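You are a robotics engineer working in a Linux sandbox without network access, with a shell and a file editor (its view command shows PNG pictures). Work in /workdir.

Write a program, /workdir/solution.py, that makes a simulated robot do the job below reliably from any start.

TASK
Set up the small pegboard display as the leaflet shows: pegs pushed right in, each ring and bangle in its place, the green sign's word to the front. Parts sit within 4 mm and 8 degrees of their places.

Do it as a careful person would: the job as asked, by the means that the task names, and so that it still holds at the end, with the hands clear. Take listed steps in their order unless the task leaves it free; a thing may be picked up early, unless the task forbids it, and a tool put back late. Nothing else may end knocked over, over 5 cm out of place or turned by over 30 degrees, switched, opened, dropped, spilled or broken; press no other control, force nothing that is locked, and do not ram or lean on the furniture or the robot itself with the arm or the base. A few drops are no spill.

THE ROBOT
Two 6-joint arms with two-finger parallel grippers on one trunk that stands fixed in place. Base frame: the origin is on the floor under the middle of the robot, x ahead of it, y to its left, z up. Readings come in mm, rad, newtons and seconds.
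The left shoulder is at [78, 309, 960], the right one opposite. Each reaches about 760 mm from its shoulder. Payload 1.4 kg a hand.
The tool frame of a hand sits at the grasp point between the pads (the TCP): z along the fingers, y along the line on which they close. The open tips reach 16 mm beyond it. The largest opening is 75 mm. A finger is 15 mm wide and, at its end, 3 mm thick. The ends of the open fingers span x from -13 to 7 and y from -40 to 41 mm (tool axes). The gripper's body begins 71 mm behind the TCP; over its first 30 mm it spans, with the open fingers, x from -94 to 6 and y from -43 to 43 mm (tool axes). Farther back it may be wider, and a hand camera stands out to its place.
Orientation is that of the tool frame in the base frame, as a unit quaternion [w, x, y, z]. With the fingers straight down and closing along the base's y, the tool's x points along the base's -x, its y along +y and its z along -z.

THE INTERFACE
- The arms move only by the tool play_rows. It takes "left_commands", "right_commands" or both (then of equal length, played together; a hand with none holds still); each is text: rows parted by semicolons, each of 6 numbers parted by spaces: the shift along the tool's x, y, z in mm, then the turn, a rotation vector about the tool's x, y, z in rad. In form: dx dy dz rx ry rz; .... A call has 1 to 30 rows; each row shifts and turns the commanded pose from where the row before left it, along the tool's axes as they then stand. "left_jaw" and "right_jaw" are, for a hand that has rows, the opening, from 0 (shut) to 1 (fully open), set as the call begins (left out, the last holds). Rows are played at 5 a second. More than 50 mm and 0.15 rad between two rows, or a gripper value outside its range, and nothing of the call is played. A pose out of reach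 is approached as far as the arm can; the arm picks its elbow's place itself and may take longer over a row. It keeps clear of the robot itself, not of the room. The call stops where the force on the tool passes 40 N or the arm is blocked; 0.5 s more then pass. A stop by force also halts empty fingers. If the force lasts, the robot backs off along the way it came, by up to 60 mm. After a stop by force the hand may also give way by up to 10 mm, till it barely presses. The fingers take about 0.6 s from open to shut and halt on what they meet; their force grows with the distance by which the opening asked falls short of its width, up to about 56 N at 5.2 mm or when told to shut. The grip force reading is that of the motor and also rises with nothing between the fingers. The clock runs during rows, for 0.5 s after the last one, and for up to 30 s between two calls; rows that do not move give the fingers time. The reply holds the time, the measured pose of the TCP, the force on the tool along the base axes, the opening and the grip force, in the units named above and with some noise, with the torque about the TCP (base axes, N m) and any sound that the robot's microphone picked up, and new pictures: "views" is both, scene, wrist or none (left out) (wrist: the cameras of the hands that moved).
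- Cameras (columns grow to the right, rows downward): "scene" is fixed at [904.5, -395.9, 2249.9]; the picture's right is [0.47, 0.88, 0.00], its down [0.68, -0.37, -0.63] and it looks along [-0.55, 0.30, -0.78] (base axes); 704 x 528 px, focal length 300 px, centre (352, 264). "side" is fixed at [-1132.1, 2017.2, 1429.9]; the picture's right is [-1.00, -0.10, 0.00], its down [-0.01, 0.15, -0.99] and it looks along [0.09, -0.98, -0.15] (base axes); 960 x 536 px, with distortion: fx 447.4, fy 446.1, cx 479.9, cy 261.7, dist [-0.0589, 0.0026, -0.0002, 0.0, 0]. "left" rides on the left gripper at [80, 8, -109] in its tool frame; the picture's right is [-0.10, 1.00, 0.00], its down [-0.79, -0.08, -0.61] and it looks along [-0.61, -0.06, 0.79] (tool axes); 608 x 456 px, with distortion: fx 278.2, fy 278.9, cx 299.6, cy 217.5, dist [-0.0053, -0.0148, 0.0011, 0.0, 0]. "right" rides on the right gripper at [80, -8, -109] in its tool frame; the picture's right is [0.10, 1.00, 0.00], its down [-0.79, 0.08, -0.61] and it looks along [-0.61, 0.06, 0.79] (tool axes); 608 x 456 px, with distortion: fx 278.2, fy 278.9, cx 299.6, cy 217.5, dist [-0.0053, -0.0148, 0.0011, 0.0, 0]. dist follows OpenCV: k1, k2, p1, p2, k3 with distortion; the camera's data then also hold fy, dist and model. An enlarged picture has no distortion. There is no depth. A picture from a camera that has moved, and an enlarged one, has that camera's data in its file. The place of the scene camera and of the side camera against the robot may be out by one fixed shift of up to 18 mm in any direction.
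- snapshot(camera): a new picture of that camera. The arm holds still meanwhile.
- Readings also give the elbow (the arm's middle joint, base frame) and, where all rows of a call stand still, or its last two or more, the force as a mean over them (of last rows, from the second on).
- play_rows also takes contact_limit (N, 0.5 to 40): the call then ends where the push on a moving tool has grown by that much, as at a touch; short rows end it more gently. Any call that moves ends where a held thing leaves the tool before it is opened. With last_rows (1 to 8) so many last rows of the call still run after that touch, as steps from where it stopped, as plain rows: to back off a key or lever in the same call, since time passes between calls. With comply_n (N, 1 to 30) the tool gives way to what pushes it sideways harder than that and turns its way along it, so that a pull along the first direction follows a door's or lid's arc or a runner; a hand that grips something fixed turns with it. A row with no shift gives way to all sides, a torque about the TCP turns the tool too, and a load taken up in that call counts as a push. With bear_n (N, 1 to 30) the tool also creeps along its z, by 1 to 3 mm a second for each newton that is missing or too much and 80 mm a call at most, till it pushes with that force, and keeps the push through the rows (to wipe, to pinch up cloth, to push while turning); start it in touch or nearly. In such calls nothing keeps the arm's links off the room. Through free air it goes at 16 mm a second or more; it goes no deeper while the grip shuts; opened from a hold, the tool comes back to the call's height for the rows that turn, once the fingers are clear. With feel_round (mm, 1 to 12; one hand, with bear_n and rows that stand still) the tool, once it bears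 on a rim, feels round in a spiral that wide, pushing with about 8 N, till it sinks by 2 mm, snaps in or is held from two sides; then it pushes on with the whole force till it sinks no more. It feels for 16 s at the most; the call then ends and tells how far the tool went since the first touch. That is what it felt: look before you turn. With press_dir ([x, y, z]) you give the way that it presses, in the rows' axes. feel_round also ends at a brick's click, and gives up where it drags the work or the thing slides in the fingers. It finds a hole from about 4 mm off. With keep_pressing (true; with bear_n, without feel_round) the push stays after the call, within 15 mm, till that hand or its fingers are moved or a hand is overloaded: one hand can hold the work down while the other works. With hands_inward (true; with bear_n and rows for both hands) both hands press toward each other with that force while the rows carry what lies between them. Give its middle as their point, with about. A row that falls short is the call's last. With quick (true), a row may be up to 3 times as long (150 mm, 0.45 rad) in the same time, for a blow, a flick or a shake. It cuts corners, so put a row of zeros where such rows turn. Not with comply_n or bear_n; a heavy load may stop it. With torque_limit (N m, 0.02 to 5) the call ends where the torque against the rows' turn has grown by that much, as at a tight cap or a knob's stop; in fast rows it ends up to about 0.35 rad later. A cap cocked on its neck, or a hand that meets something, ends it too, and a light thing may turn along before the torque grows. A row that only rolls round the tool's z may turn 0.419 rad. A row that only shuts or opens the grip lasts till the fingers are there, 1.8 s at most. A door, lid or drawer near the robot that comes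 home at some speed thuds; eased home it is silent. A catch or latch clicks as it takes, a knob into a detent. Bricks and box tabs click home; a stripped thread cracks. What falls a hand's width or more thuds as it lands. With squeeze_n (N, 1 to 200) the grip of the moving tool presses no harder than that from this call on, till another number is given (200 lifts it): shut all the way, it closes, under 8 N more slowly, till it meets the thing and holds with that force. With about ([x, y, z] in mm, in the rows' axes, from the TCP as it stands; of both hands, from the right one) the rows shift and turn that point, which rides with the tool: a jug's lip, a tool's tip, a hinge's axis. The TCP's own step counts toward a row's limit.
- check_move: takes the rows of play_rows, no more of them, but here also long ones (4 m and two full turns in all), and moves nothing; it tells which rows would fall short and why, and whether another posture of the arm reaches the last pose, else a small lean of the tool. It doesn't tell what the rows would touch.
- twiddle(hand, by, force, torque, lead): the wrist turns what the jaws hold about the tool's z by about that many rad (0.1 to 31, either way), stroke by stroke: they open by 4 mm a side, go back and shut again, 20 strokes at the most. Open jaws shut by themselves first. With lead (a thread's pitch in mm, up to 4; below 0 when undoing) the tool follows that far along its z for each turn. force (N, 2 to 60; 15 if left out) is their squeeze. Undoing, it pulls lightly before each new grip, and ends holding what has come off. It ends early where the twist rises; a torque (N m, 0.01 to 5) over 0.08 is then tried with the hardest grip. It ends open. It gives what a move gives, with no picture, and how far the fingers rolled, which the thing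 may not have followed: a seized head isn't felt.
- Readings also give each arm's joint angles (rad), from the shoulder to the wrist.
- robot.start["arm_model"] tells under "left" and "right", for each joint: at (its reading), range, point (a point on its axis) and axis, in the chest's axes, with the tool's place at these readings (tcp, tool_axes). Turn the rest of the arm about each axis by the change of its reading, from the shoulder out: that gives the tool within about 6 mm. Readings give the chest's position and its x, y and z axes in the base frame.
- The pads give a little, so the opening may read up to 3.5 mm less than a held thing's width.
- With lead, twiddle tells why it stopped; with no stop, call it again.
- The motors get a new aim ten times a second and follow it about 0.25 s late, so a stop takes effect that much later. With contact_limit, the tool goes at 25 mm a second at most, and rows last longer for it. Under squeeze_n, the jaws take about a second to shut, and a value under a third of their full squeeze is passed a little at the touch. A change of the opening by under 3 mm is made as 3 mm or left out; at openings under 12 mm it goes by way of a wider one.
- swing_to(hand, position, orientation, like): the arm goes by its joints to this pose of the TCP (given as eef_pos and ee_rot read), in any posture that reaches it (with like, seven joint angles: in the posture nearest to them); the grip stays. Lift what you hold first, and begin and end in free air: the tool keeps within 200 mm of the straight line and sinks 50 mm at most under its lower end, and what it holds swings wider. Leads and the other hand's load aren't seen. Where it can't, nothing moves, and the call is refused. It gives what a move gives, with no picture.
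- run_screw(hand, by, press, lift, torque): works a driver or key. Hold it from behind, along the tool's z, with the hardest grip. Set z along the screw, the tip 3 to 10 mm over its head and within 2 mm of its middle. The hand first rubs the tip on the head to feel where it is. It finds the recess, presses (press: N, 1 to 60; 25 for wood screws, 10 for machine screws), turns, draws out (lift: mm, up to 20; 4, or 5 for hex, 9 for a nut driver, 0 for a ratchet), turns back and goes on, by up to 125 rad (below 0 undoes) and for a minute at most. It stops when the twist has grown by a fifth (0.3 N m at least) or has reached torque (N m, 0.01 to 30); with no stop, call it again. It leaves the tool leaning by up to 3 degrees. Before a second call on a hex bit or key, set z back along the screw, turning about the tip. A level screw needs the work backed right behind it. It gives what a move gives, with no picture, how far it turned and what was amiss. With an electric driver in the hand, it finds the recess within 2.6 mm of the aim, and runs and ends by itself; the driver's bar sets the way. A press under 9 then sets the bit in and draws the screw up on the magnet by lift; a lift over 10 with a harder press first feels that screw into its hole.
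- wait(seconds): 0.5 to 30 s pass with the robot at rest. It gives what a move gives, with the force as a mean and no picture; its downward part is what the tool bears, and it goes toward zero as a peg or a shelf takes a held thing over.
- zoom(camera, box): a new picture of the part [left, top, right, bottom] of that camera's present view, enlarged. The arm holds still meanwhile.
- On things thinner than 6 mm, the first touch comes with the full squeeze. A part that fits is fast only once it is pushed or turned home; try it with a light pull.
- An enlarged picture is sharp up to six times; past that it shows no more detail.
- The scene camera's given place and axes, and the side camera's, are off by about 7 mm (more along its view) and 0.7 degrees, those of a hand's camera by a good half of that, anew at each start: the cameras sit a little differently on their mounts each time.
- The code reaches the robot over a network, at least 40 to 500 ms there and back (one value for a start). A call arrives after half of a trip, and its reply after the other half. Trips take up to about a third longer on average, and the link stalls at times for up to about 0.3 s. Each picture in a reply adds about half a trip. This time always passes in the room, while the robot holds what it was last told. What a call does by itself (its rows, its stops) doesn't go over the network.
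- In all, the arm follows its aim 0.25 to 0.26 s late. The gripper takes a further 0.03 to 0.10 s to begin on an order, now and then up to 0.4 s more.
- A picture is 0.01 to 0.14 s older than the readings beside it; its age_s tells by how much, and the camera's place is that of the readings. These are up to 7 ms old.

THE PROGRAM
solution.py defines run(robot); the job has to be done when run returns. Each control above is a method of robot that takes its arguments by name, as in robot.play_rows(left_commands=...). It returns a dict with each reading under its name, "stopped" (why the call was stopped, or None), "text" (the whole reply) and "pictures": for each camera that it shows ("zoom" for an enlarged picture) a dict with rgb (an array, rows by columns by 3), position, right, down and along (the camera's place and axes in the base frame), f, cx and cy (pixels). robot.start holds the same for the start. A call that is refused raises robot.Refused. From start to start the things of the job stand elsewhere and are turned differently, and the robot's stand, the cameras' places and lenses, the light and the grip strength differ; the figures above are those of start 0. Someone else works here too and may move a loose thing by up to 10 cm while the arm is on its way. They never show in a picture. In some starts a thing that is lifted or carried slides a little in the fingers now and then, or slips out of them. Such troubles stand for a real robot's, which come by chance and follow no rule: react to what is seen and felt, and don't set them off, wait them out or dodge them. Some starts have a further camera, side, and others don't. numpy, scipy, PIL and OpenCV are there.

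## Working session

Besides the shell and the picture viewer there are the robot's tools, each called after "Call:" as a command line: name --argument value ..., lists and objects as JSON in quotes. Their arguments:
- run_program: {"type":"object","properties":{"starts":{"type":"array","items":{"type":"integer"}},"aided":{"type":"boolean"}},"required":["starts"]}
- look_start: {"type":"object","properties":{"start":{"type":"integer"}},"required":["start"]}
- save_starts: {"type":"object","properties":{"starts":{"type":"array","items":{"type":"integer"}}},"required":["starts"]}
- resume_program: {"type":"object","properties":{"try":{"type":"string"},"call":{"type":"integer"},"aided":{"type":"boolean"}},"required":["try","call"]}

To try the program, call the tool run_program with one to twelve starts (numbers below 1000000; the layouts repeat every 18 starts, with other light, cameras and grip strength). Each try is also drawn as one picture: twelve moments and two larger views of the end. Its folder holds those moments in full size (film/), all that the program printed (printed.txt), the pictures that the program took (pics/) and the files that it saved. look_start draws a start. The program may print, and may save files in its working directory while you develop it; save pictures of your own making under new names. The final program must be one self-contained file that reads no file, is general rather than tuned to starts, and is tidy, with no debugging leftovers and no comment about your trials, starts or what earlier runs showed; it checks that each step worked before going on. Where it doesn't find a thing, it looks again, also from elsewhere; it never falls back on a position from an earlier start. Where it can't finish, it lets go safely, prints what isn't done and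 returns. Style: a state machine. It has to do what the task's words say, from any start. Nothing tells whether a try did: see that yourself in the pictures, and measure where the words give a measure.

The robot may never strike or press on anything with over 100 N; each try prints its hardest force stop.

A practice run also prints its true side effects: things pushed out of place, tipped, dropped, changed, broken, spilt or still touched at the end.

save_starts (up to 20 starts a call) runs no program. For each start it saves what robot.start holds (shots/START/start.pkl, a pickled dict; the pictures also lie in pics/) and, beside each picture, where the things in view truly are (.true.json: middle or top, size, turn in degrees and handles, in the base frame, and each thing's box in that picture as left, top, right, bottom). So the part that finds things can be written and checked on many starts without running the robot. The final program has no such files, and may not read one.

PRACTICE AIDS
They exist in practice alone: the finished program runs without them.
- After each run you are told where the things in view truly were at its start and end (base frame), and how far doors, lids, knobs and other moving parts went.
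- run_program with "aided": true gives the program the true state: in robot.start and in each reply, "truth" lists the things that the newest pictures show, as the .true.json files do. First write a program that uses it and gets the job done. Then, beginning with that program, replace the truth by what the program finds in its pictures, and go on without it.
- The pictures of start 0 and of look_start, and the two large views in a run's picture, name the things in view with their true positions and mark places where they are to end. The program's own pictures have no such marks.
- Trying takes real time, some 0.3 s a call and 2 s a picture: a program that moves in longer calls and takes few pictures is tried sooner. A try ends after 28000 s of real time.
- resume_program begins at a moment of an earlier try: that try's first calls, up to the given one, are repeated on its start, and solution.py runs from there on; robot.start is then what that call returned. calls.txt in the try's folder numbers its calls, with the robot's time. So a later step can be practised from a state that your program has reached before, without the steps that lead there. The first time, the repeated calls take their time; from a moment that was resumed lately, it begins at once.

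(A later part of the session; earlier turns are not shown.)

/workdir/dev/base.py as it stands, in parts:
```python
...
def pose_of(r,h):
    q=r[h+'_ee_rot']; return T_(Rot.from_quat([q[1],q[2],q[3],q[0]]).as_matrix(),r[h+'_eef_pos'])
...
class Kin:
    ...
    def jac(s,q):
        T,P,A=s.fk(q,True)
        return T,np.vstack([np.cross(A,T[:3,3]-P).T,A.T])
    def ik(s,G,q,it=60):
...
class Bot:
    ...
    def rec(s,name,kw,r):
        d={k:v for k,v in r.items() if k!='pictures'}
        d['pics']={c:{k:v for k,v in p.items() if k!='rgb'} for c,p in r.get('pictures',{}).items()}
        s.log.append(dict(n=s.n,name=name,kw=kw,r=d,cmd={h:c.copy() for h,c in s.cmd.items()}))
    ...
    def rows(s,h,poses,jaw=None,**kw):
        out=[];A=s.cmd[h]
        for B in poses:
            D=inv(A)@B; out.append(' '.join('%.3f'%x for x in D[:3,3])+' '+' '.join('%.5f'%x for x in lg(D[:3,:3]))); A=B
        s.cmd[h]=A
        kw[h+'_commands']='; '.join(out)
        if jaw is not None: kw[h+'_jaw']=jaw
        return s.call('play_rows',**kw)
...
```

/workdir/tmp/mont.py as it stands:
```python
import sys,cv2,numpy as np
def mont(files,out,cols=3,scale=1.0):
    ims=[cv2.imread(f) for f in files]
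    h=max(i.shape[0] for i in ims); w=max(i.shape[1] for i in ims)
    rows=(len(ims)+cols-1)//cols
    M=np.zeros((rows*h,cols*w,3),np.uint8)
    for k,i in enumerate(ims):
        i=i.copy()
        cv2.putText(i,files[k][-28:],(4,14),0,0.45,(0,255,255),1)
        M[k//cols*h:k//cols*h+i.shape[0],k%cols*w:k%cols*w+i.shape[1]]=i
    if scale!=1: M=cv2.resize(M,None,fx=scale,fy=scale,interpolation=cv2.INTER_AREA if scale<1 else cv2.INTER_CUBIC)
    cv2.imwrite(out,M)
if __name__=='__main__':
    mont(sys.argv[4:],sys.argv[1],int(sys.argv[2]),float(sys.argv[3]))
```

View /workdir/tmp/m.png

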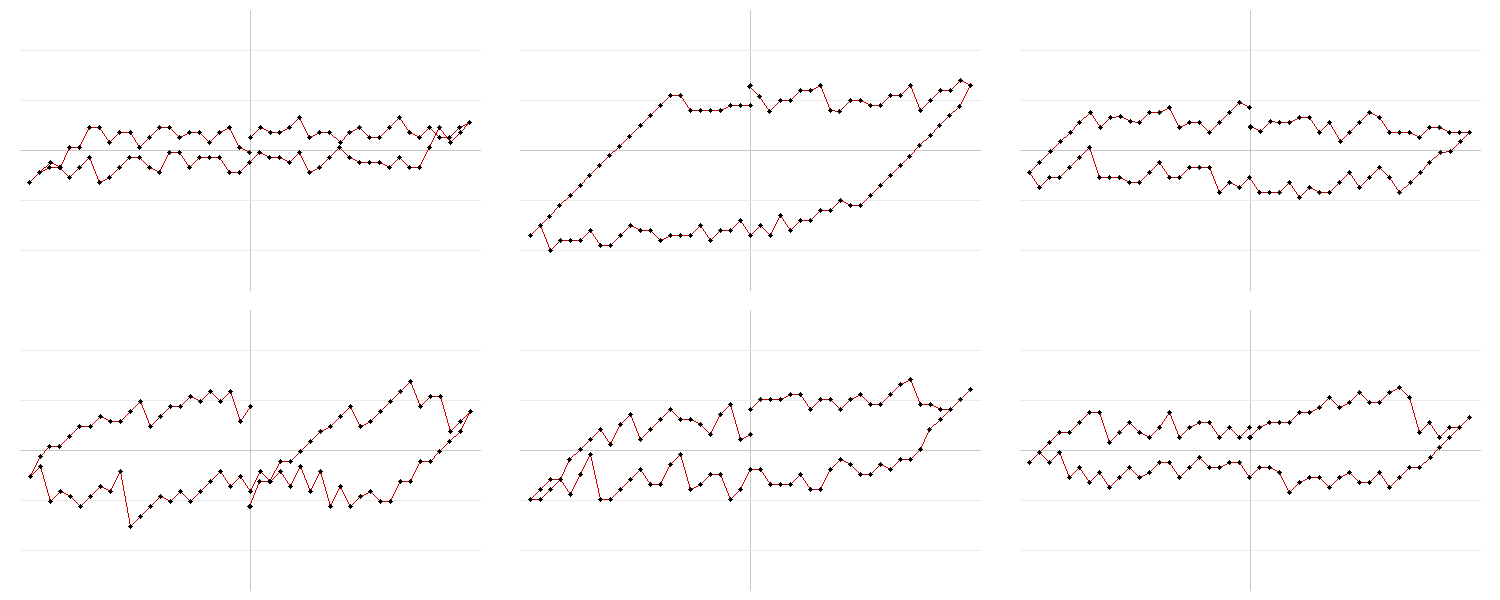

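```bash
cd /workdir; cat > tmp/kp.py <<'E'
import sys; sys.path.insert(0,'/workdir/dev')
from base import *
L=pickle.load(open(sys.argv[1]+'/log.pkl','rb'))
st=L[0]['r']; h='right'; K=Kin(st,h)
E=[];Tq=[]
for l in L[2:]:
    q=np.array(l['r'][h+'_joint angles'])[J]
    E.append(K.ik(l['cmd'][h],q)[0]-q)
    Jc=K.jac(q)[1]; Jc[:3]/=1000
    Tq.append(Jc.T@np.r_[l['r'][h+'_force'],l['r'][h+'_wrist_torque']])
E=np.array(E);Tq=np.array(Tq)
for j in range(6):
    a=np.polyfit(E[:,j],Tq[:,j],1); print(j,a,np.std(Tq[:,j]-np.polyval(a,E[:,j])),np.std(Tq[:,j]),np.corrcoef(E[:,j],Tq[:,j])[0,1])
print(Tq[20:40]); print(L[30]['r']['text'])
E
python tmp/kp.py runs/010_start3
```

```text
0 [-32.1   -0.04] 0.23131055603041462 0.25814565306786047 -0.4439598436800835
1 [-46.06  -0.09] 0.32460369555875596 0.6392182185269496 -0.8614669826731576
2 [-68.92  -0.01] 0.6720215261347825 0.7856994896736472 -0.5181063067977804
3 [-12.08  -0.01] 0.398557264139882 0.4126920322396576 -0.2594749436370047
4 [5.63 0.  ] 0.08717702062903603 0.09672505530045768 0.4332228178369437
5 [-8.77  0.  ] 0.044772376957511066 0.06565252923383838 -0.7313897818045727
[[ 0.01 -0.61 -1.19 -0.71 -0.02 -0.01]
 [-0.4  -0.43  0.12  0.2   0.16 -0.07]
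 [-0.18 -0.9  -0.94 -0.38  0.08 -0.06]
 [-0.1  -0.5  -0.32 -0.07  0.   -0.1 ]
 [ 0.13 -0.52 -0.57 -0.26 -0.06 -0.06]
 [-0.12 -0.2   0.19  0.2   0.03 -0.06]
 [ 0.13 -0.04  0.51  0.38 -0.08 -0.05]
 [ 0.06  0.76  2.16  1.26 -0.01  0.01]
 [ 0.32  0.18  0.68  0.43 -0.12  0.02]
 [ 0.16 -0.01 -0.22 -0.13 -0.1   0.01]
 [-0.1   0.08  0.22  0.14  0.02 -0.01]
 [ 0.25  0.21  0.32  0.18 -0.09  0.04]
 [ 0.28  0.77  1.48  0.79 -0.09  0.06]
 [-0.04  0.91  1.35  0.65  0.03  0.05]
 [ 0.08  0.55  0.48  0.16 -0.02 -0.  ]
 [ 0.33  0.44  0.31  0.09 -0.12  0.04]
 [ 0.34  0.31 -1.24 -0.95 -0.13  0.14]
 [ 0.42  0.48  0.72  0.45 -0.11  0.08]
 [ 0.08  0.67  0.62  0.24 -0.02  0.08]
 [-0.01  0.34 -0.15 -0.18 -0.    0.06]]
clock: 30.4
left_eef_pos: [318.8, 236.2, 995.3]
left_ee_rot: [0.004, 0.0, 1.0, 0.005]
left_force: [0.7, 0.4, -0.1]
left_wrist_torque: [0.0, 0.02, -0.03]
left_finger_gap: 75.0
left_gripper_force: 0.0
left_joint angles: [0.215, 0.138, 0.0, 1.616, 1.382, 1.581, 0.213]
left_elbow: [115.0, 288.0, 1222.0]
right_eef_pos: [406.3, -82.3, 898.4]
right_ee_rot: [0.328, -0.201, 0.921, 0.063]
right_force: [-2.1, -0.4, -0.2]
right_wrist_torque: [0.0, -0.02, 0.0]
right_finger_gap: 75.0
right_gripper_force: 0.0
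right_joint angles: [0.597, 0.173, 0.0, 2.075, 0.222, 1.691, 0.126]
right_elbow: [114.0, -263.0, 1220.0]
right joints allow a turn about the tool's z of: [1.92, -2.269]
chest position: [-0.0, 0.1, 960.0]
chest axes: [[1.0, 0.0, 0.0], [0.0, 1.0, 0.0], [0.0, 0.0, 1.0]]
```

```bash
cd /workdir; ls runs/008_start0/pics/*.png; python tmp/mont.py tmp/m.png 3 1 shots/0/pics/000_right.png shots/3/pics/000_left.png shots/7/pics/000_right.png $(ls runs/008_start0/pics/*_right.png | tail -3)
```

```text
runs/008_start0/pics/000_left.png
runs/008_start0/pics/000_right.png
runs/008_start0/pics/000_scene.png
runs/008_start0/pics/000_side.png
runs/008_start0/pics/008_zoom.png
runs/008_start0/pics/012_zoom.png
runs/008_start0/pics/017_zoom.png
runs/008_start0/pics/021_zoom.png
runs/008_start0/pics/025_zoom.png
runs/008_start0/pics/032_zoom.png
runs/008_start0/pics/036_zoom.png
```

View /workdir/tmp/m.png

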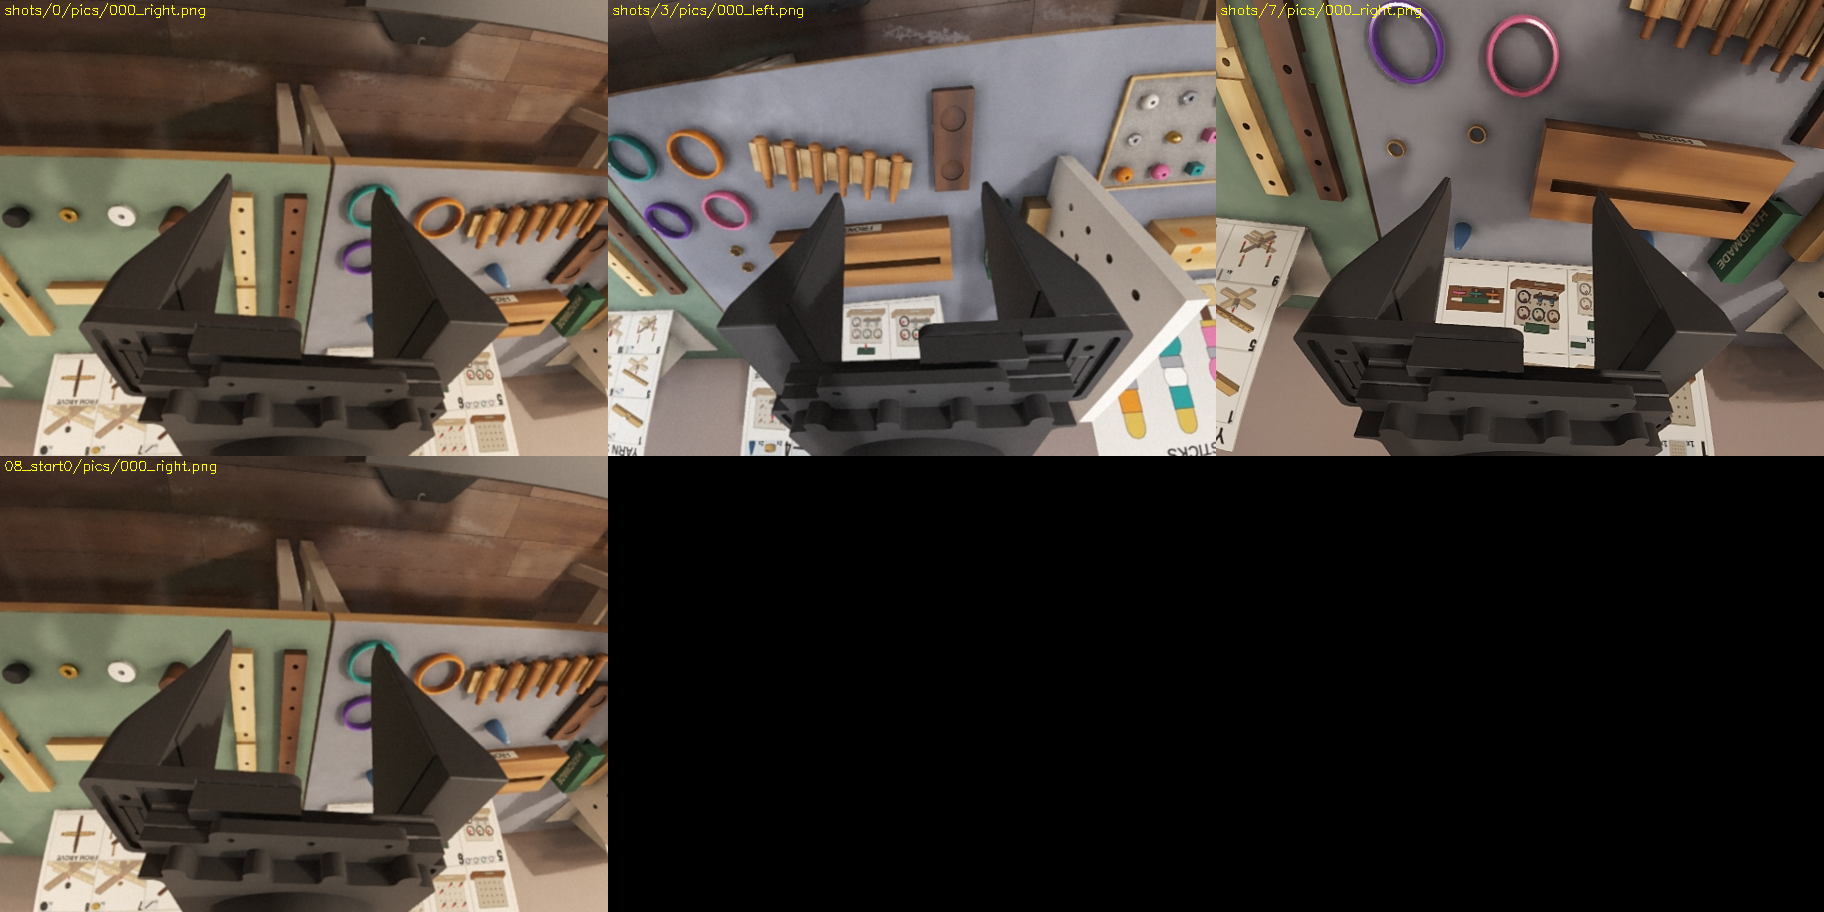

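```bash
cd /workdir; cat > dev/core.py <<'E'
import cv2
import numpy as np
from scipy.optimize import least_squares
from scipy.spatial.transform import Rotation

TABLE = 740.0
UP = np.array([0.0, 0.0, 1.0])


# ---------------------------------------------------------------- geometry

def pose(R=None, p=None):
    T = np.eye(4)
    if R is not None:
        T[:3, :3] = R
    if p is not None:
        T[:3, 3] = p
    return T


def shift(x=0.0, y=0.0, z=0.0):
    return pose(p=[x, y, z])


def rot(vector):
    return cv2.Rodrigues(np.asarray(vector, float))[0]


def log(R):
    return Rotation.from_matrix(R).as_rotvec()


def turn(axis, degrees):
    return pose(rot(np.eye(3)["xyz".index(axis)] * np.radians(degrees)))


def inv(T):
    return pose(T[:3, :3].T, -T[:3, :3].T @ T[:3, 3])


def apply(T, points):
    return np.asarray(points, float) @ T[:3, :3].T + T[:3, 3]


def moved(T, by):
    """The pose T shifted along the base axes."""
    return pose(p=by) @ T


def unit(v):
    return v / np.maximum(np.linalg.norm(v, axis=-1, keepdims=True), 1e-9)


def wrap(angle):
    return (angle + np.pi) % (2 * np.pi) - np.pi


def yaw_of(T):
    return np.degrees(np.arctan2(T[1, 0], T[0, 0]))


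def angle_between(a, b):
    return np.degrees(np.arccos(np.clip(unit(a) @ unit(b), -1, 1)))


def hand(heading, pitch, roll=0.0):
    """Tool orientation: fingers leaning by pitch from straight down toward the heading."""
    return turn("z", heading) @ turn("y", 180 - pitch) @ turn("z", roll)


def between(A, B, step=4.0, angle=0.03):
    """Poses on the straight way from A (left out) to B."""
    w, d = log(A[:3, :3].T @ B[:3, :3]), B[:3, 3] - A[:3, 3]
    n = max(1, int(np.ceil(max(np.linalg.norm(d) / step, np.linalg.norm(w) / angle))))
    return [pose(A[:3, :3] @ rot(w * k / n), A[:3, 3] + d * k / n) for k in range(1, n + 1)]


# ---------------------------------------------------------------- kinematics

JOINTS = [0, 1, 3, 4, 5, 6]
LOW = np.array([-2.583, -1.535, 0.30, -1.535, 0.035, -2.059])
HIGH = np.array([3.019, 2.059, 3.054, 1.535, 3.106, 2.059])
SHOULDER, UPPER, FOREARM, CRANK, WRIST, REACH, OFFSET = 20.0, 264.0, 252.2, 0.2402, 74.0, 166.4, 44.0


def chain(base, q):
    """Joint points, joint axes and tool pose for joint angles q (..., 6)."""
    q = np.asarray(q, float)
    c, s = np.cos(q[..., :1]), np.sin(q[..., :1])
    out, side = np.concatenate([c, s, 0 * c], -1), np.concatenate([-s, c, 0 * c], -1)

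    def lean(a):
        return out * np.sin(a)[..., None] + UP * np.cos(a)[..., None]

    a = q[..., 1] + q[..., 2] + q[..., 3]
    shoulder = base + SHOULDER * out
    elbow = shoulder + UPPER * lean(q[..., 1])
    knuckle = elbow + FOREARM * lean(q[..., 1] + q[..., 2] - CRANK)
    z1, x1 = lean(a), lean(a + np.pi / 2)
    wrist = knuckle + WRIST * z1
    c, s = np.sin(q[..., 4:5]), -np.cos(q[..., 4:5])
    y1, z = side * c + z1 * s, z1 * c - side * s
    c, s = np.cos(q[..., 5:]), np.sin(q[..., 5:])
    x, y = x1 * c + y1 * s, y1 * c - x1 * s
    T = np.zeros(q.shape[:-1] + (4, 4))
    T[..., :3, :] = np.stack([x, y, z, wrist + REACH * z + OFFSET * x], -1)
    T[..., 3, 3] = 1
    points = np.stack([base + 0 * out, shoulder, elbow, knuckle, wrist, wrist], -2)
    return points, np.stack([UP + 0 * out, side, side, side, x1, z], -2), T


def forward(base, q):
    return chain(base, q)[2]


def jacobian(base, q, point=None):
    points, axes, T = chain(base, q)
    point = T[:3, 3] if point is None else point
    return np.vstack([np.cross(axes, point - points).T, axes.T])


def inverse(base, T):
    """Joint angles for tool poses T (..., 4, 4); out of reach they break the elbow's limit."""
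    T = np.asarray(T)
    x, z = T[..., :3, 0], T[..., :3, 2]
    w = T[..., :3, 3] - REACH * z - OFFSET * x - base
    q0 = np.arctan2(w[..., 1], w[..., 0])
    out = np.stack([np.cos(q0), np.sin(q0), 0 * q0], -1)
    side = np.cross(UP, out)
    b = np.arcsin(np.clip(-(z * side).sum(-1), -1, 1))
    a = np.arctan2((z * out).sum(-1), z[..., 2])
    z1 = out * np.sin(a)[..., None] + UP * np.cos(a)[..., None]
    y1 = side * np.cos(b)[..., None] + z1 * np.sin(b)[..., None]
    q5 = np.arctan2((x * y1).sum(-1), (x * np.cross(side, z1)).sum(-1))
    k = w - WRIST * z1
    r, h = (k * out).sum(-1) - SHOULDER, k[..., 2]
    bend = np.arccos(np.clip((r * r + h * h - UPPER ** 2 - FOREARM ** 2) / (2 * UPPER * FOREARM), -1, 1))
    q1 = np.arctan2(r, h) - np.arctan2(FOREARM * np.sin(bend), UPPER + FOREARM * np.cos(bend))
    return np.stack([q0, q1, bend + CRANK, wrap(a - q1 - bend - CRANK), b + np.pi / 2, q5], -1)


def slack(q):
    """Distance in rad from the nearest joint limit; the stretched elbow counts as one."""
    return np.minimum(q - LOW - [0, 0, 0.15, 0, 0.1, 0], HIGH - q - [0, 0, 0, 0, 0.1, 0]).min(-1)


def gravity(base, q):
    """Torque (N m) of the arm's own weight on each joint."""
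    points, axes, T = chain(base, q)
    tool = T[..., :3, 3] - 30 * T[..., :3, 0] - 100 * T[..., :3, 2]
    middles = [(points[..., i, :] + points[..., i + 1, :]) / 2 for i in range(1, 5)] + [tool]
    torque = np.zeros(np.shape(q))
    for last, (mass, middle) in enumerate(zip((1.2, 1.0, 0.45, 0.4, 0.7), middles), 1):
        arm = np.cross(middle[..., None, :] - points, -9.81e-3 * mass * UP)
        torque += (arm * axes).sum(-1) * (np.arange(6) <= last)
    return torque


# ---------------------------------------------------------------- collision model

FIN = np.array([(-3, 12, 4), (2, 12, 4), (-8, 3, 5), (1, 3, 5), (-14, -9, 6), (0, -9, 6), (-22, -22, 7),
                (-2, -22, 7), (-32, -37, 9), (-3, -37, 9), (-50, -53, 11), (-27, -55, 11), (-5, -55, 11),
                (-82, -67, 12), (-62, -65, 12)], float)
PALM = np.array([(x, y, -82, 13) for x in (-82, -58, -32, -7) for y in (-31, 0, 31)]
                + [(-44, 0, -115, 32), (-44, 0, -150, 32), (-44, 0, -180, 32), (-82, 0, -102, 15),
                   (20, 0, -105, 13), (55, 0, -115, 13), (96, 0, -126, 24)], float)


def hand_balls(gap):
    """Spheres (x, y, z, radius) in the tool frame that stand for the gripper and its camera."""
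    fins = [np.c_[FIN[:, 0], s * (gap / 2 + FIN[:, 2] * 0.9 - 2), FIN[:, 1:]] for s in (-1, 1)]
    return np.vstack(fins + [PALM])


def arm_balls(base, q, balls):
    """Centres (..., n, 3) and radii of the arm's spheres together with the tool's spheres."""
    points, axes, T = chain(base, q)
    shoulder, elbow, knuckle, wrist = (points[..., i, :] for i in (1, 2, 3, 4))
    links = ([shoulder + (elbow - shoulder) * t for t in (0.1, 0.4, 0.7, 1.0)]
             + [elbow + (knuckle - elbow) * t for t in (0.25, 0.5, 0.75, 1.0)]
             + [wrist - 62 * axes[..., 4, :], (wrist + knuckle) / 2 - 45 * axes[..., 4, :]])
    tool = np.einsum("...ij,nj->...ni", T[..., :3, :3], balls[:, :3]) + T[..., None, :3, 3]
    return np.concatenate([np.stack(links, -2), tool], -2), np.r_[[45] * 4, [40] * 4, 42, 30, balls[:, 3]]


def box_distance(box, points):
    T, half = box
    d = np.abs((points - T[:3, 3]) @ T[:3, :3]) - half
    return np.linalg.norm(np.maximum(d, 0), axis=-1) + np.minimum(d.max(-1), 0)


def box_balls(box, radius):
    """Spheres that fill a box."""
    T, half = box
    radius = min(radius, max(half))
    ticks = [np.linspace(-1, 1, int(np.ceil(max(h - radius, 0) * 1.6 / radius)) + 1) * max(h - radius, 0)
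             for h in half]
    grid = np.stack(np.meshgrid(*ticks), -1).reshape(-1, 3)
    return np.c_[apply(T, grid), np.full(len(grid), radius)]


TRUNK = [(shift(-20, 0, 880), np.array([110.0, 380.0, 45.0])), (shift(-50, 0, 1200), np.array([70.0, 90.0, 330.0]))]


# ---------------------------------------------------------------- one arm

class Trouble(Exception):
    """A step could not be done as planned."""


BAND = np.array([3.0, 12.5, 6.0, 11.0, 7.5, 5.5]) / 1000


class Arm:
    """One arm. Poses given to it and taken from it are true ones: readings plus the calibrated errors."""

    def __init__(self, robot, name):
        self.robot, self.name = robot, name
        self.sign = 1 if name == "left" else -1
        self.base = np.array([60.0, 300.0 * self.sign, round(robot.start["chest position"][2])])
        self.offset, self.play, self.flex = np.zeros(6), np.zeros(6), np.zeros(6)
        self.bias, self.way = np.zeros(6), np.zeros(6)
        self.other, self.read = None, None
        self.load = np.zeros((0, 4))
        self.update(robot.start)
        self.command = forward(self.base, self.read)
        picture = robot.start["pictures"][name]
        self.mount = inv(self.command) @ camera_pose(picture)

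    def update(self, reply):
        q = np.array(reply[self.name + "_joint angles"])[JOINTS]
        w, x, y, z = reply[self.name + "_ee_rot"]
        T = forward(self.base, q)
        miss = np.r_[reply[self.name + "_eef_pos"] - T[:3, 3],
                     log(Rotation.from_quat([x, y, z, w]).as_matrix() @ T[:3, :3].T)]
        weight = np.array([10, 10, 10, 1500, 1500, 1500.0])
        rows = np.vstack([jacobian(self.base, q) * weight[:, None], np.eye(6) * 2500])
        q = q + np.linalg.lstsq(rows, np.r_[miss * weight, np.zeros(6)], rcond=None)[0]
        if self.read is not None:
            self.way = np.clip(self.way + (q - self.read) / 0.003, -1, 1)
        self.read = q
        self.gap = reply[self.name + "_finger_gap"]
        self.force = np.array(reply.get(self.name + "_mean force", reply[self.name + "_force"]))

    def error(self, q, way):
        return self.offset + self.play * way + self.flex * gravity(self.base, q)

    @property
    def q(self):
        return self.read + self.error(self.read, self.way)

    @property
    def pose(self):
        return forward(self.base, self.q)

    def to_read(self, q, way=0.0):
        return q - self.error(q, way)

    def solve(self, T):
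        return inverse(self.base, T)

    def room(self, q):
        """How far true joint angles q are from the limits, which hold for the readings."""
        return slack(self.to_read(q))

    def clearance(self, q, boxes, gap=None, load=None, floor=True):
        """Least distance (mm) of the arm and what it holds from the boxes, the table and the robot."""
        load = self.load if load is None else load
        centres, radii = arm_balls(self.base, q, np.vstack([hand_balls(self.gap if gap is None else gap), load]))
        least = (centres[..., 2] - radii).min(-1) - (TABLE if floor else 0)
        low, high = centres.reshape(-1, 3).min(0) - 90, centres.reshape(-1, 3).max(0) + 90
        for box in boxes:
            span = np.abs(box[0][:3, :3]) @ box[1]
            if np.all(box[0][:3, 3] + span > low) and np.all(box[0][:3, 3] - span < high):
                least = np.minimum(least, (box_distance(box, centres) - radii).min(-1))
        for box in TRUNK:
            least = np.minimum(least, (box_distance(box, centres[..., 6:, :]) - radii[6:]).min(-1))
        own = np.linalg.norm(centres[..., 10:, None, :] - centres[..., None, :2, :], axis=-1)
        return np.minimum(least, (own - radii[10:, None] - radii[:2]).min((-1, -2)))

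    def apart(self, q, gap=None, load=None, other=None):
        """Least distance from the other arm."""
        load = self.load if load is None else load
        mine, r = arm_balls(self.base, q, np.vstack([hand_balls(self.gap if gap is None else gap), load]))
        o = self.other
        theirs, s = arm_balls(o.base, o.q if other is None else other, np.vstack([hand_balls(o.gap), o.load]))
        square = (mine ** 2).sum(-1)[..., None] + (theirs ** 2).sum(-1) - 2 * mine @ theirs.T
        return (np.sqrt(np.maximum(square, 0)) - r[:, None] - s).min((-1, -2))

    def route(self, goal, boxes, margin=18.0, upright=None):
        """A free way through joint space to the goal, as a list of corners."""
        start = self.q

        def free(q):
            return np.minimum(self.clearance(q, boxes), self.apart(q) - 15)

        ends = np.array([start, goal])
        near = np.minimum(free(ends) - 2, margin)

        def open_leg(a, b):
            n = int(np.abs(b - a).max() / 0.025) + 2
            for t in (np.linspace(0, 1, 7)[1:-1], np.linspace(0, 1, n)):
                q = a + (b - a) * t[:, None]
                need = np.minimum(margin, (near + 60 * np.abs(q[:, None] - ends).max(-1)).min(-1))
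                if np.any(free(q) < need):
                    return False
                if upright is not None and np.any(forward(self.base, q)[:, 2, :3] @ upright < 0.77):
                    return False
            return True

        if open_leg(start, goal):
            return [goal]
        random = np.random.default_rng(1)
        trees = [[[start]], [[goal]]]
        for spread in (0.15, 0.3, 0.3, 0.5, 0.5, 0.8, 0.8):
            vias = start + (goal - start) * random.uniform(0, 1, (120, 1)) + random.normal(0, spread, (120, 6))
            vias = vias[(self.room(vias) > 0.05) & (free(vias) > margin)]
            for via in sorted(vias, key=lambda v: np.linalg.norm(v - start) + np.linalg.norm(v - goal))[:40]:
                reached = []
                for tree in trees:
                    nearest = sorted(tree, key=lambda way: np.linalg.norm(way[-1] - via))[:3]
                    way = next((w for w in [tree[0]] + nearest[len(tree) == 1:] if open_leg(w[-1], via)), None)
                    if way is not None:
                        tree.append(way + [via])
                        reached.append(way)
                if len(reached) == 2:
                    return reached[0][1:] + [via] + reached[1][::-1]
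        raise Trouble("no free way for the %s arm" % self.name)

    def rows(self, commands):
        """Text rows that take the commanded pose through the given commanded joint angles."""
        text = []
        for T in forward(self.base, np.clip(commands, LOW + 0.004, HIGH - 0.004)):
            step = inv(self.command) @ T
            row = np.r_[step[:3, 3].round(3), log(step[:3, :3]).round(6)]
            self.command = self.command @ pose(rot(row[3:]), row[:3])
            text.append(" ".join("%.6f" % v for v in row))
        return "; ".join(text)

    def spaced(self, commands, step, angle=0.12):
        """Commanded joint angles, evenly spaced so that no row is longer than the step."""
        path = [inverse(self.base, self.command)]
        for q in commands:
            path += list(np.linspace(path[-1], q, int(np.abs(q - path[-1]).max() / 0.01) + 2)[1:])
        path = np.array(path)
        T = forward(self.base, path)
        travel = np.linalg.norm(np.diff(T[:, :3, 3], axis=0), axis=1) / step
        swing = np.linalg.norm(np.diff(T[:, :3, :3], axis=0), axis=(1, 2)) / np.sqrt(2) / angle
        length = np.r_[0, np.cumsum(np.maximum(np.maximum(travel, swing), np.abs(np.diff(path, axis=0)).max(1) / 0.15))]
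        n = max(1, int(np.ceil(length[-1])))
        ticks = np.arange(1, n + 1, dtype=float)
        if n > 2:
            ticks = np.r_[0.4, ticks[:-1], n - 0.5, n - 0.15, n]
        return np.stack([np.interp(ticks * length[-1] / n, length, path[:, j]) for j in range(6)], -1)

    def send(self, commands, **options):
        """Plays commanded joint angles; tells whether all of them ran."""
        if "jaw" in options:
            options[self.name + "_jaw"] = float(np.clip(options.pop("jaw") / 75.0, 0, 1))
        for first in range(0, len(commands), 30):
            options[self.name + "_commands"] = self.rows(commands[first:first + 30])
            if not self.take(self.robot.play_rows(**options)):
                return False
        return True

    def take(self, reply):
        self.update(reply)
        self.other.update(reply)
        self.reply = reply
        if reply["stopped"] or "reach" in reply["text"]:
            self.command = forward(self.base, self.read)
            return False
        return True

    def lead(self, path):
        """Commands for true joint angles: each joint is led by its friction in the way that it goes."""
        way, last, commands = self.way.copy(), self.q, []
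        for q in path:
            way = np.clip(way + (q - last) / 0.003, -1, 1)
            last = q
            commands.append(self.to_read(q, way) + self.bias + BAND * way)
        return commands, way

    def follow(self, path, step=35.0, **options):
        """Moves through true joint angles; tells whether it got to the end without a stop."""
        dense = [self.q]
        for q in path:
            dense += list(np.linspace(dense[-1], q, int(np.abs(q - dense[-1]).max() / 0.03) + 2)[1:])
        commands, way = self.lead(dense[1:])
        before = self.read
        if not self.send(self.spaced(commands, step), **options):
            return False
        lag = inverse(self.base, self.command) - self.read
        sure = (np.abs(way) == 1) & (np.abs(self.read - before) > 0.01)
        self.bias += np.where(sure, 0.5 * (lag - BAND * way - self.bias), 0)
        self.way = np.where(sure, way, self.way)
        return True

    def line(self, goal, step=20.0, **options):
        """Moves the tool straight to a pose."""
        path = self.solve(np.array(between(self.pose, goal, 8.0, 0.05)))
        if self.room(path).min() < min(-0.02, self.room(self.q) - 0.02):
            raise Trouble("the %s arm does not reach" % self.name)
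        return self.follow(path, step, **options)

    def go(self, goal, boxes, step=40.0, **options):
        """Moves by a free way to a pose or to true joint angles."""
        goal = self.solve(goal) if np.ndim(goal) == 2 else np.asarray(goal, float)
        if self.room(goal) < -0.02:
            raise Trouble("the %s arm does not reach" % self.name)
        if not self.follow(self.route(goal, boxes, **options), step):
            raise Trouble("the %s arm was stopped on its way" % self.name)

    def rest(self, **options):
        """Takes the lead off all joints, so that friction holds the arm where it is."""
        return self.send(self.spaced([self.read + self.bias], 10.0), **options)

    def settle(self, goal, point=(0, 0, 0), tolerance=0.7, lever=40.0, weights=None, tries=14):
        """Nudges single joints until a point of the tool is where the goal pose has it."""
        scale = np.diag([1, 1, 1, lever, lever, lever])
        if weights is not None:
            scale[:3, :3] = weights
        extra = np.full(6, -0.002)
        for _ in range(tries):
            T = self.pose
            here = apply(T, point)
            miss = scale @ np.r_[apply(goal, point) - here, log(goal[:3, :3] @ T[:3, :3].T)]
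            if np.linalg.norm(miss) < tolerance:
                break
            rows = scale @ jacobian(self.base, self.q, here)
            choices = []
            for mask in SUBSETS:
                step = np.zeros(6)
                step[mask] = np.linalg.lstsq(rows[:, mask], miss, rcond=None)[0]
                noise = (0.0012 * np.linalg.norm(rows[:, mask])) ** 2
                choices.append((np.sum((miss - rows @ step) ** 2) + 0.5 * noise + 1e3 * step @ step, step))
            step = min(choices, key=lambda c: c[0])[1]
            way, before = np.sign(step), self.read
            backlash = self.play * (way - self.way) * np.abs(way)
            command = before + step - backlash + self.bias + way * (BAND + extra)
            if not self.send(self.spaced([command], 10.0)):
                return np.inf
            went = (self.read - before) * way
            short = np.abs(step - backlash) - went
            extra += np.where(way != 0, np.clip(np.where(went < 0.0005, 0.002, 0.5 * short), -0.002, 0.003), 0)
            lag = inverse(self.base, self.command) - self.read
            self.bias += np.where((way != 0) & (went > 0.001), 0.25 * (lag - BAND * way - self.bias), 0)
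        else:
            T = self.pose
            miss = scale @ np.r_[apply(goal, point) - apply(T, point), log(goal[:3, :3] @ T[:3, :3].T)]
        return np.linalg.norm(miss)

    def grip(self, gap, squeeze=200, rows=5):
        """Sets the fingers while the arm stands still."""
        self.send([self.read + self.bias] * rows, jaw=gap, squeeze_n=squeeze)


SUBSETS = [np.array([bool(n >> j & 1) for j in range(6)]) for n in range(1, 64)]


def camera_pose(picture):
    axes = np.array([picture["right"], picture["down"], picture["along"]]).T
    return pose(Rotation.from_matrix(axes).as_matrix(), picture["position"])
E
cat > tmp/fk.py <<'E'
import sys,glob,pickle; sys.path.insert(0,'/workdir/dev')
import core; from core import *
from base import pose_of
np.set_printoptions(precision=3,suppress=True,linewidth=200)
D=[]
for f in glob.glob('runs/*/log.pkl'):
    for l in pickle.load(open(f,'rb')):
        for h,s in(('left',1),('right',-1)):
            if h+'_eef_pos' in l['r']: D.append((s,np.array(l['r'][h+'_joint angles'])[JOINTS],pose_of(l['r'],h)))
seen=set();E=[]
for d in D:
    k=(d[0],)+tuple((d[1]*50).round())
    if k not in seen: seen.add(k);E.append(d)
print(len(E))
B=np.array([[60,300*d[0],960] for d in E]);Q=np.array([d[1] for d in E]);T=np.array([d[2] for d in E])
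def f(x):
    core.SHOULDER,core.UPPER,core.FOREARM,core.CRANK,core.WRIST,core.REACH,core.OFFSET=x[:7]
    return (forward(B+x[7:10],Q)[:,:3,3]-T[:,:3,3]).ravel()
x0=np.array([20,264,252.2,.2402,74,166.4,44,0,0,0]);print(f(x0).reshape(-1,3).std(0),f(x0).reshape(-1,3).mean(0))
s=least_squares(f,x0);print(s.x,s.x[3]*100,s.fun.std())
f(x0);print(np.abs(inverse(B,forward(B,Q))-Q).max(),np.abs(forward(B,Q)[:,:3,:3]-T[:,:3,:3]).max())
E
python tmp/fk.py
```

```text
184
[ 0.249 70.074  0.351] [-0.011  6.465 -0.086]
[-76.431 257.22  262.273   0.292 137.197 123.207  35.353  59.689  20.387   8.055] 29.169479954430106 38.51881895089511
2.3314683517128287e-15 1.9999055956879523
```

```bash
cd /workdir; cat >> tmp/fk.py <<'E'
r=f(x0).reshape(-1,3)
for i in np.argsort(-np.abs(r[:,1]))[:8]: print(E[i][0],Q[i],T[i,:3,3],r[i])
bad=np.abs(forward(B,Q)[:,:3,:3]-T[:,:3,:3]).max((1,2)); print((bad>0.01).sum(), Q[bad>0.01][:5])
E
python tmp/fk.py | tail -14
```

```text
2.3314683517128287e-15 1.9999055956879523
1 [0.752 0.255 1.585 1.288 1.581 0.747] [267.3  67.6 967.3] [ -0.396 464.533  -0.264]
1 [0.723 0.211 1.445 1.473 1.578 0.721] [ 262.3   84.4 1016.5] [  0.062 431.299  -0.423]
1 [ 0.18   0.55   0.841  1.356  0.464 -1.14 ] [ 471.4   92.  1111. ] [  0.149 415.953  -0.226]
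1 [ 0.178  0.546  0.848  1.354  0.466 -1.138] [ 471.1   93.1 1110.2] [  0.155 413.695   0.138]
1 [-0.457  0.098  1.787  1.267  1.592 -0.452] [279.1 432.9 964.7] [  -0.066 -265.945   -0.144]
1 [-0.419 -0.168  2.094  0.909  1.421 -0.405] [300.8 398.6 949. ] [   0.395 -197.603    0.258]
1 [-0.419 -0.171  2.1    0.908  1.422 -0.405] [299.7 398.9 948.1] [   0.193 -197.506    0.198]
1 [0.215 0.138 1.616 1.382 1.581 0.213] [318.7 236.1 995.3] [ -0.01  128.174  -0.166]
6 [[-0.457  0.098  1.787  1.267  1.592 -0.452]
 [ 0.178  0.546  0.848  1.354  0.466 -1.138]
 [ 0.18   0.55   0.841  1.356  0.464 -1.14 ]
 [-0.419 -0.168  2.094  0.909  1.421 -0.405]
 [-0.419 -0.171  2.1    0.908  1.422 -0.405]]
```

```bash
cd /workdir; python - <<'E'
import pickle
s=pickle.load(open('shots/0/start.pkl','rb'))
print(s['arm_model']['left'])
E
```

```text
{'at': [-0.45658, 0.09774, 0.0, 1.78704, 1.26641, 1.59157, -0.45187], 'range': [[-2.58309, 3.01942], [-1.53589, 2.05949], [0.0, 0.0], [0.03491, 3.05433], [-1.53589, 1.53589], [0.03491, 3.10669], [-2.05949, 2.05949]], 'point': [[60.0, 300.0, -40.9], [78.0, 308.8, 0.0], [78.0, 308.8, 0.0], [101.1, 320.2, 262.7], [326.9, 431.0, 244.1], [361.7, 448.2, 169.8], [325.6, 431.3, 134.9]], 'axis': [[0.0, 0.0, -1.0], [-0.4408, 0.8976, 0.0], [0.0, 0.0, 0.0], [-0.4408, 0.8976, 0.0], [-0.4408, 0.8976, 0.0], [0.8975, 0.4408, -0.0096], [0.0178, -0.0144, 0.9997]], 'slides': [False, False, False, False, False, False, False], 'tcp': [279.3, 432.9, 4.7], 'tool_axes': [[-0.9998, -0.0047, 0.0177], [-0.0044, 0.9999, 0.0145], [-0.0178, 0.0144, -0.9997]]}
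```

```bash
cd /workdir; python - <<'E'
s=open('dev/core.py').read()
s=s.replace('''        w, x, y, z = reply[self.name + "_ee_rot"]
''','''        if self.name == "left":
            q = q * [-1, 1, 1, 1, -1, -1] + [0, 0, 0, 0, np.pi, 0]
        w, x, y, z = reply[self.name + "_ee_rot"]
''')
s=s.replace("LOW = np.array([-2.583,","LOW = np.array([-2.5,").replace("HIGH = np.array([3.019,","HIGH = np.array([2.5,")
open('dev/core.py','w').write(s)
s=open('tmp/fk.py').read()
s=s.replace("np.array(l['r'][h+'_joint angles'])[JOINTS]","np.array(l['r'][h+'_joint angles'])[JOINTS]*([-1,1,1,1,-1,-1] if s==1 else 1)+np.array([0,0,0,0,np.pi,0])*(s==1)")
open('tmp/fk.py','w').write(s)
E
python tmp/fk.py | head -4
```

```text
184
[0.249 0.279 0.351] [-0.011 -0.016 -0.086]
[ 19.968 263.954 252.237   0.24   73.948 166.407  43.974   0.029   0.018   0.071] 24.031632682783034 0.2952483863284385
2.3314683517128287e-15 0.003237246423944462
```

```bash
cd /workdir; cat > tmp/design.py <<'E'
import sys,pickle; sys.path.insert(0,'/workdir/dev')
from core import *
np.set_printoptions(precision=2,suppress=True,linewidth=200)
class R: start=pickle.load(open('shots/0/start.pkl','rb'))
A={n:Arm(R,n) for n in('left','right')}; A['left'].other=A['right']; A['right'].other=A['left']
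def box(x0,x1,y0,y1,z1): return (shift((x0+x1)/2,(y0+y1)/2,(700+z1)/2),np.array([(x1-x0)/2,(y1-y0)/2,(z1-700)/2]))
UNK=[box(130,1200,-1000,1000,800),box(200,830,150,500,990),box(570,1200,-1000,1000,980)]
rng=np.random.default_rng(0)
gx,gy=np.meshgrid(np.arange(170,800,30),np.arange(-420,421,30)); G=np.c_[gx.ravel(),gy.ravel(),np.full(gx.size,745.)]
core_=(G[:,0]>300)&(G[:,0]<700)&(np.abs(G[:,1])<260)
def vis(C):
    Y=apply(inv(C),G); u=Y[:,0]/Y[:,2]*278+300; v=Y[:,1]/Y[:,2]*278+217
    d=np.linalg.norm(Y,axis=1)
    return (Y[:,2]>0)&(u>10)&(u<598)&(v>10)&(v<446)&((v<175)|(np.abs(u-300)>90+(v-175)*1.0)|((np.abs(u-300)<65)&(v<305)))&((C[2,3]-745)/d>0.55)&(d<620)
for n,a in A.items():
    Q=np.c_[rng.uniform(-0.5,1.4,200000)*-a.sign,rng.uniform(-0.9,1.2,200000),rng.uniform(0.8,2.7,200000),rng.uniform(-1.0,1.35,200000),rng.uniform(0.7,2.44,200000),rng.uniform(-1.8,1.8,200000)]
    T=forward(a.base,Q); C=T@a.mount
    ok=(C[:,2,3]>900)&(C[:,2,3]<1200)&(C[:,2,2]<-0.35)&(T[:,0,3]>150)&(C[:,0,3]>120)&(T[:,2,2]<-0.3)
    Q=Q[ok][:20000]; Q=np.concatenate([q[a.clearance(q,UNK)>35] for q in np.array_split(Q,20)]); C=forward(a.base,Q)@a.mount
    V=np.array([vis(c) for c in C]); ok=V[:,core_].mean(1)>0.5; Q=Q[ok][:1500];V=V[ok][:1500]; print(n,len(Q))
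    def Jm(q,X,world):
        T=forward(a.base,q)@X; Jq=jacobian(a.base,q,T[:3,3]); g=gravity(a.base,q)
        R_=T[:3,:3]; Z=np.zeros((3,3))
        Jx=np.block([[R_,Z],[Z,R_]]) if world else np.zeros((6,6))
        p=T[:3,3]; Jw=np.c_[np.r_[np.eye(3),Z],np.r_[np.cross(UP,p),UP]]*world
        return np.c_[Jq[:,1:5],Jq[:,1:4]*g[1:4],Jx,Jw]
    W=np.array([1,1,1,400,400,400.])[:,None]
    Js=np.array([Jm(q,a.mount,1)*W for q in Q]); Is=np.einsum('nij,nik->njk',Js,Js)
    task=[]
    while len(task)<200:
        q=inverse(a.base,moved(hand(rng.uniform(-20,60)*-a.sign,rng.uniform(0,90),rng.uniform(-90,90)),[rng.uniform(250,600),rng.uniform(-150,150),rng.uniform(750,1000)]))
        if slack(q)>0: task.append(Jm(q,np.eye(4),0)*np.array([1,1,1,150,150,150.])[:,None])
    M=np.mean([t.T@t for t in task],0)
    P=np.diag(1/np.r_[[.05]*4,[.003]*3,[4]*3,[.01]*3,[100]*3,1]**2)
    S=list(rng.choice(len(Q),11))
    for it in range(44):
        S.pop(0); I=P+Is[S].sum(0); cov=V[S].sum(0)
        c=np.einsum('nij,ji->n',np.linalg.inv(I+Is),M)
        need=np.where(G[:,1]*a.sign>-100,1,0.4)
        miss=((np.maximum(2-(cov+V),0)**2)*need).mean(1)
        k=np.argmin(np.sqrt(c)+3*miss); S.append(k)
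    print('rms',np.sqrt(c[k]),'miss',miss[k],'unseen',(V[S].sum(0)==0).mean())
    order=[S.pop(int(np.argmin(Q[S][:,0]*-a.sign)))]
    while S: order.append(S.pop(int(np.argmin(np.abs(Q[S]-Q[order[-1]]).sum(1)))))
    print(repr(Q[order].round(2).tolist()))
    for k in order: print((forward(a.base,Q[k])@a.mount)[:3,3].round(),forward(a.base,Q[k])[:3,3].round(),V[k].mean().round(2))
E
python tmp/design.py
```

```text
left 805
rms 1.3407642683027228 miss 0.034811165845648605 unseen 0.0049261083743842365
[[0.39, -0.24, 2.05, 0.85, 2.32, -1.57], [0.22, 0.09, 1.68, 1.29, 2.26, -1.71], [-0.62, 0.72, 0.9, 0.99, 1.86, -1.77], [-0.85, 0.55, 1.0, 1.27, 1.69, 0.12], [-0.16, 0.28, 1.16, 1.33, 1.53, 0.3], [-1.4, 0.34, 1.31, 1.33, 1.03, 1.41], [-1.3, 0.21, 1.67, 1.27, 0.93, 1.53], [-1.32, -0.5, 2.25, 1.13, 0.77, 1.6], [-1.12, 0.48, 2.11, -0.05, 0.72, 1.59], [-1.12, 0.48, 2.11, -0.05, 0.72, 1.59], [-0.87, 0.57, 1.12, 0.8, 1.27, 1.72]]
[ 309.  263. 1186.] [ 380.  274. 1070.] 0.37
[ 390.  238. 1195.] [ 399.  232. 1059.] 0.45
[ 391. -103. 1132.] [ 465.  -99. 1018.] 0.36
[ 288.   63. 1083.] [ 336.  -38. 1007.] 0.39
[ 330.  305. 1143.] [ 433.  261. 1066.] 0.33
[ 255.  -25. 1190.] [ 246.  -54. 1057.] 0.4
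[ 278.   19. 1158.] [ 278.   25. 1022.] 0.53
[ 224.  173. 1185.] [ 252.  156. 1053.] 0.43
[ 320.   46. 1008.] [375.  -1. 894.] 0.22
[ 320.   46. 1008.] [375.  -1. 894.] 0.22
[ 476.    9. 1156.] [ 483.  -65. 1043.] 0.37
right 1500
rms 1.1918564664660358 miss 0.07454844006568144 unseen 0.014778325123152709
[[-0.34, -0.23, 2.52, 0.54, 0.75, 1.67], [0.59, 0.58, 1.29, 0.74, 1.14, 1.46], [1.01, 0.34, 1.33, 1.12, 1.49, 0.37], [0.29, 0.54, 1.17, 1.2, 1.81, -0.19], [0.88, 0.69, 0.84, 1.11, 1.96, -1.36], [0.56, 0.32, 1.38, 1.26, 2.06, -1.69], [1.35, -0.16, 2.02, 1.26, 2.31, -1.6], [1.34, -0.8, 2.34, 0.92, 2.13, -1.59], [1.1, 0.21, 2.22, 0.79, 2.3, -1.15], [1.24, 0.33, 2.3, -0.3, 2.42, -1.72], [0.72, 0.09, 2.54, -0.3, 2.03, -1.58]]
[ 285. -248. 1081.] [ 332. -236.  953.] 0.4
[ 349.   53. 1092.] [431.  78. 986.] 0.33
[ 178.  -33. 1085.] [ 247.   55. 1005.] 0.36
[ 376. -250. 1069.] [ 474. -225.  977.] 0.32
[ 453.  -37. 1156.] [ 475.   37. 1043.] 0.38
[ 461. -208. 1177.] [ 457. -190. 1041.] 0.4
[ 238.  -92. 1176.] [ 251. -103. 1040.] 0.51
[ 217. -216. 1175.] [ 226. -138. 1063.] 0.32
[ 276. -147. 1037.] [ 297. -142.  902.] 0.33
[ 276.  -47. 1031.] [333.  20. 925.] 0.25
[ 352. -222.  997.] [ 406. -146.  897.] 0.2
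```

```bash
cd /workdir; cat > dev/rec.py <<'E'
"development only: logs calls and saves state"
import pickle, time, numpy as np
np.set_printoptions(precision=2,suppress=True,linewidth=200)
class Rec:
    def __init__(s,robot):
        s.robot=robot; s.start=robot.start; s.Refused=robot.Refused; s.log=[]; s.n=0; s.truth=robot.start.get('truth')
    def __getattr__(s,name):
        f=getattr(s.robot,name)
        def g(**kw):
            s.n+=1; r=f(**kw)
            if r.get('truth'): s.truth=r['truth']
            s.log.append(dict(n=s.n,name=name,kw=kw,r={k:v for k,v in r.items() if k!='pictures'}))
            return r
        return g
    def save(s): pickle.dump(s.log,open('log.pkl','wb'))
E
cat > dev/tmpsurvey.py <<'E'
from core import *
SURVEY = {
    "right": [[-0.34, -0.23, 2.52, 0.54, 0.75, 1.67], [0.59, 0.58, 1.29, 0.74, 1.14, 1.46],
              [1.01, 0.34, 1.33, 1.12, 1.49, 0.37], [0.29, 0.54, 1.17, 1.2, 1.81, -0.19],
              [0.88, 0.69, 0.84, 1.11, 1.96, -1.36], [0.56, 0.32, 1.38, 1.26, 2.06, -1.69],
              [1.35, -0.16, 2.02, 1.26, 2.31, -1.6], [1.34, -0.8, 2.34, 0.92, 2.13, -1.59],
              [1.1, 0.21, 2.22, 0.79, 2.3, -1.15], [1.24, 0.33, 2.3, -0.3, 2.42, -1.72],
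              [0.72, 0.09, 2.54, -0.3, 2.03, -1.58], [0.4, -0.3, 2.2, 0.6, 1.57, 0.0]],
    "left": [[0.39, -0.24, 2.05, 0.85, 2.32, -1.57], [0.22, 0.09, 1.68, 1.29, 2.26, -1.71],
             [-0.62, 0.72, 0.9, 0.99, 1.86, -1.77], [-0.85, 0.55, 1.0, 1.27, 1.69, 0.12],
             [-0.16, 0.28, 1.16, 1.33, 1.53, 0.3], [-1.4, 0.34, 1.31, 1.33, 1.03, 1.41],
             [-0.87, 0.57, 1.12, 0.8, 1.27, 1.72], [-1.3, 0.21, 1.67, 1.27, 0.93, 1.53],
             [-1.12, 0.48, 2.11, -0.05, 0.72, 1.59], [-1.2, 0.1, 2.5, -0.3, 1.3, 1.2],
             [-1.32, -0.5, 2.25, 1.13, 0.77, 1.6], [-0.7, -0.5, 2.0, 0.9, 1.57, 0.0]]}
def zone(x0,x1,y0,y1,z1): return (shift((x0+x1)/2,(y0+y1)/2,(700+z1)/2),np.array([(x1-x0)/2,(y1-y0)/2,(z1-700)/2]))
UNSEEN=[zone(130,1200,-1000,1000,800),zone(200,830,150,500,990),zone(570,1200,-1000,1000,980)]
def park(a): return np.array([0.6*a.sign,-0.6,1.9,1.2,np.pi/2,0])
E
cat > solution.py <<'E'
import sys; sys.path.insert(0,'/workdir/dev')
from rec import *
from tmpsurvey import *
def run(robot):
  robot=Rec(robot)
  A={n:Arm(robot,n) for n in('left','right')}; A['left'].other=A['right']; A['right'].other=A['left']
  V=[]
  try:
    a=A['left']; a.line(moved(a.pose,[0,0,max(1,1025-a.pose[2,3])]))
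    a.go(park(a),UNSEEN)
    for n in('right','left'):
        a=A[n]
        for q in SURVEY[n]:
            a.go(q,UNSEEN); e=(a.read-q)*1000
            a.rest(views='wrist')
            V.append(dict(arm=n,read=a.read,way=a.way,gap=a.gap,pic=a.reply['pictures'][n],e=e,bias=a.bias.copy()))
        a.go(park(a),UNSEEN)
  finally:
    robot.save(); pickle.dump(dict(V=V,start=robot.start),open('survey.pkl','wb'))
E
python - <<'E'
import sys,pickle,time; sys.path.insert(0,'/workdir/dev')
from tmpsurvey import *
class R: start=pickle.load(open('shots/0/start.pkl','rb'))
A={n:Arm(R,n) for n in('left','right')}; A['left'].other=A['right']; A['right'].other=A['left']
a=A['left']; a.read=park(a); print(a.pose[:3,3],a.clearance(a.q,UNSEEN))
for n in('right','left'):
    a=A[n]
    for q in SURVEY[n]+[park(a)]:
        t=time.time(); w=a.route(np.array(q),UNSEEN); a.read=np.array(q); print(len(w),round(time.time()-t,2),a.clearance(a.q,UNSEEN).round(),a.apart(a.q).round(),end=' | ')
E
```

```text
[ 224.68760141  412.66885    1082.29844101] 48.15818766474811
1 0.01 120.0 430.0 | 1 0.01 38.0 286.0 | 1 0.01 57.0 220.0 | 1 0.0 66.0 453.0 | 1 0.01 85.0 256.0 | 1 0.0 92.0 420.0 | 1 0.0 50.0 211.0 | 1 0.0 49.0 304.0 | 1 0.0 79.0 251.0 | 1 0.01 45.0 186.0 | 1 0.0 58.0 371.0 | 1 0.01 71.0 443.0 | 1 0.01 48.0 364.0 | 1 0.01 40.0 427.0 | 1 0.0 54.0 465.0 | 1 0.0 38.0 263.0 | 1 0.01 63.0 254.0 | 1 0.0 55.0 457.0 | 1 0.01 50.0 109.0 | 1 0.0 63.0 266.0 | 1 0.0 71.0 162.0 | 1 0.01 40.0 203.0 | 1 0.0 8.0 224.0 | 5 0.07 41.0 264.0 | 2 0.02 58.0 368.0 | 1 0.01 48.0 364.0 | 
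```

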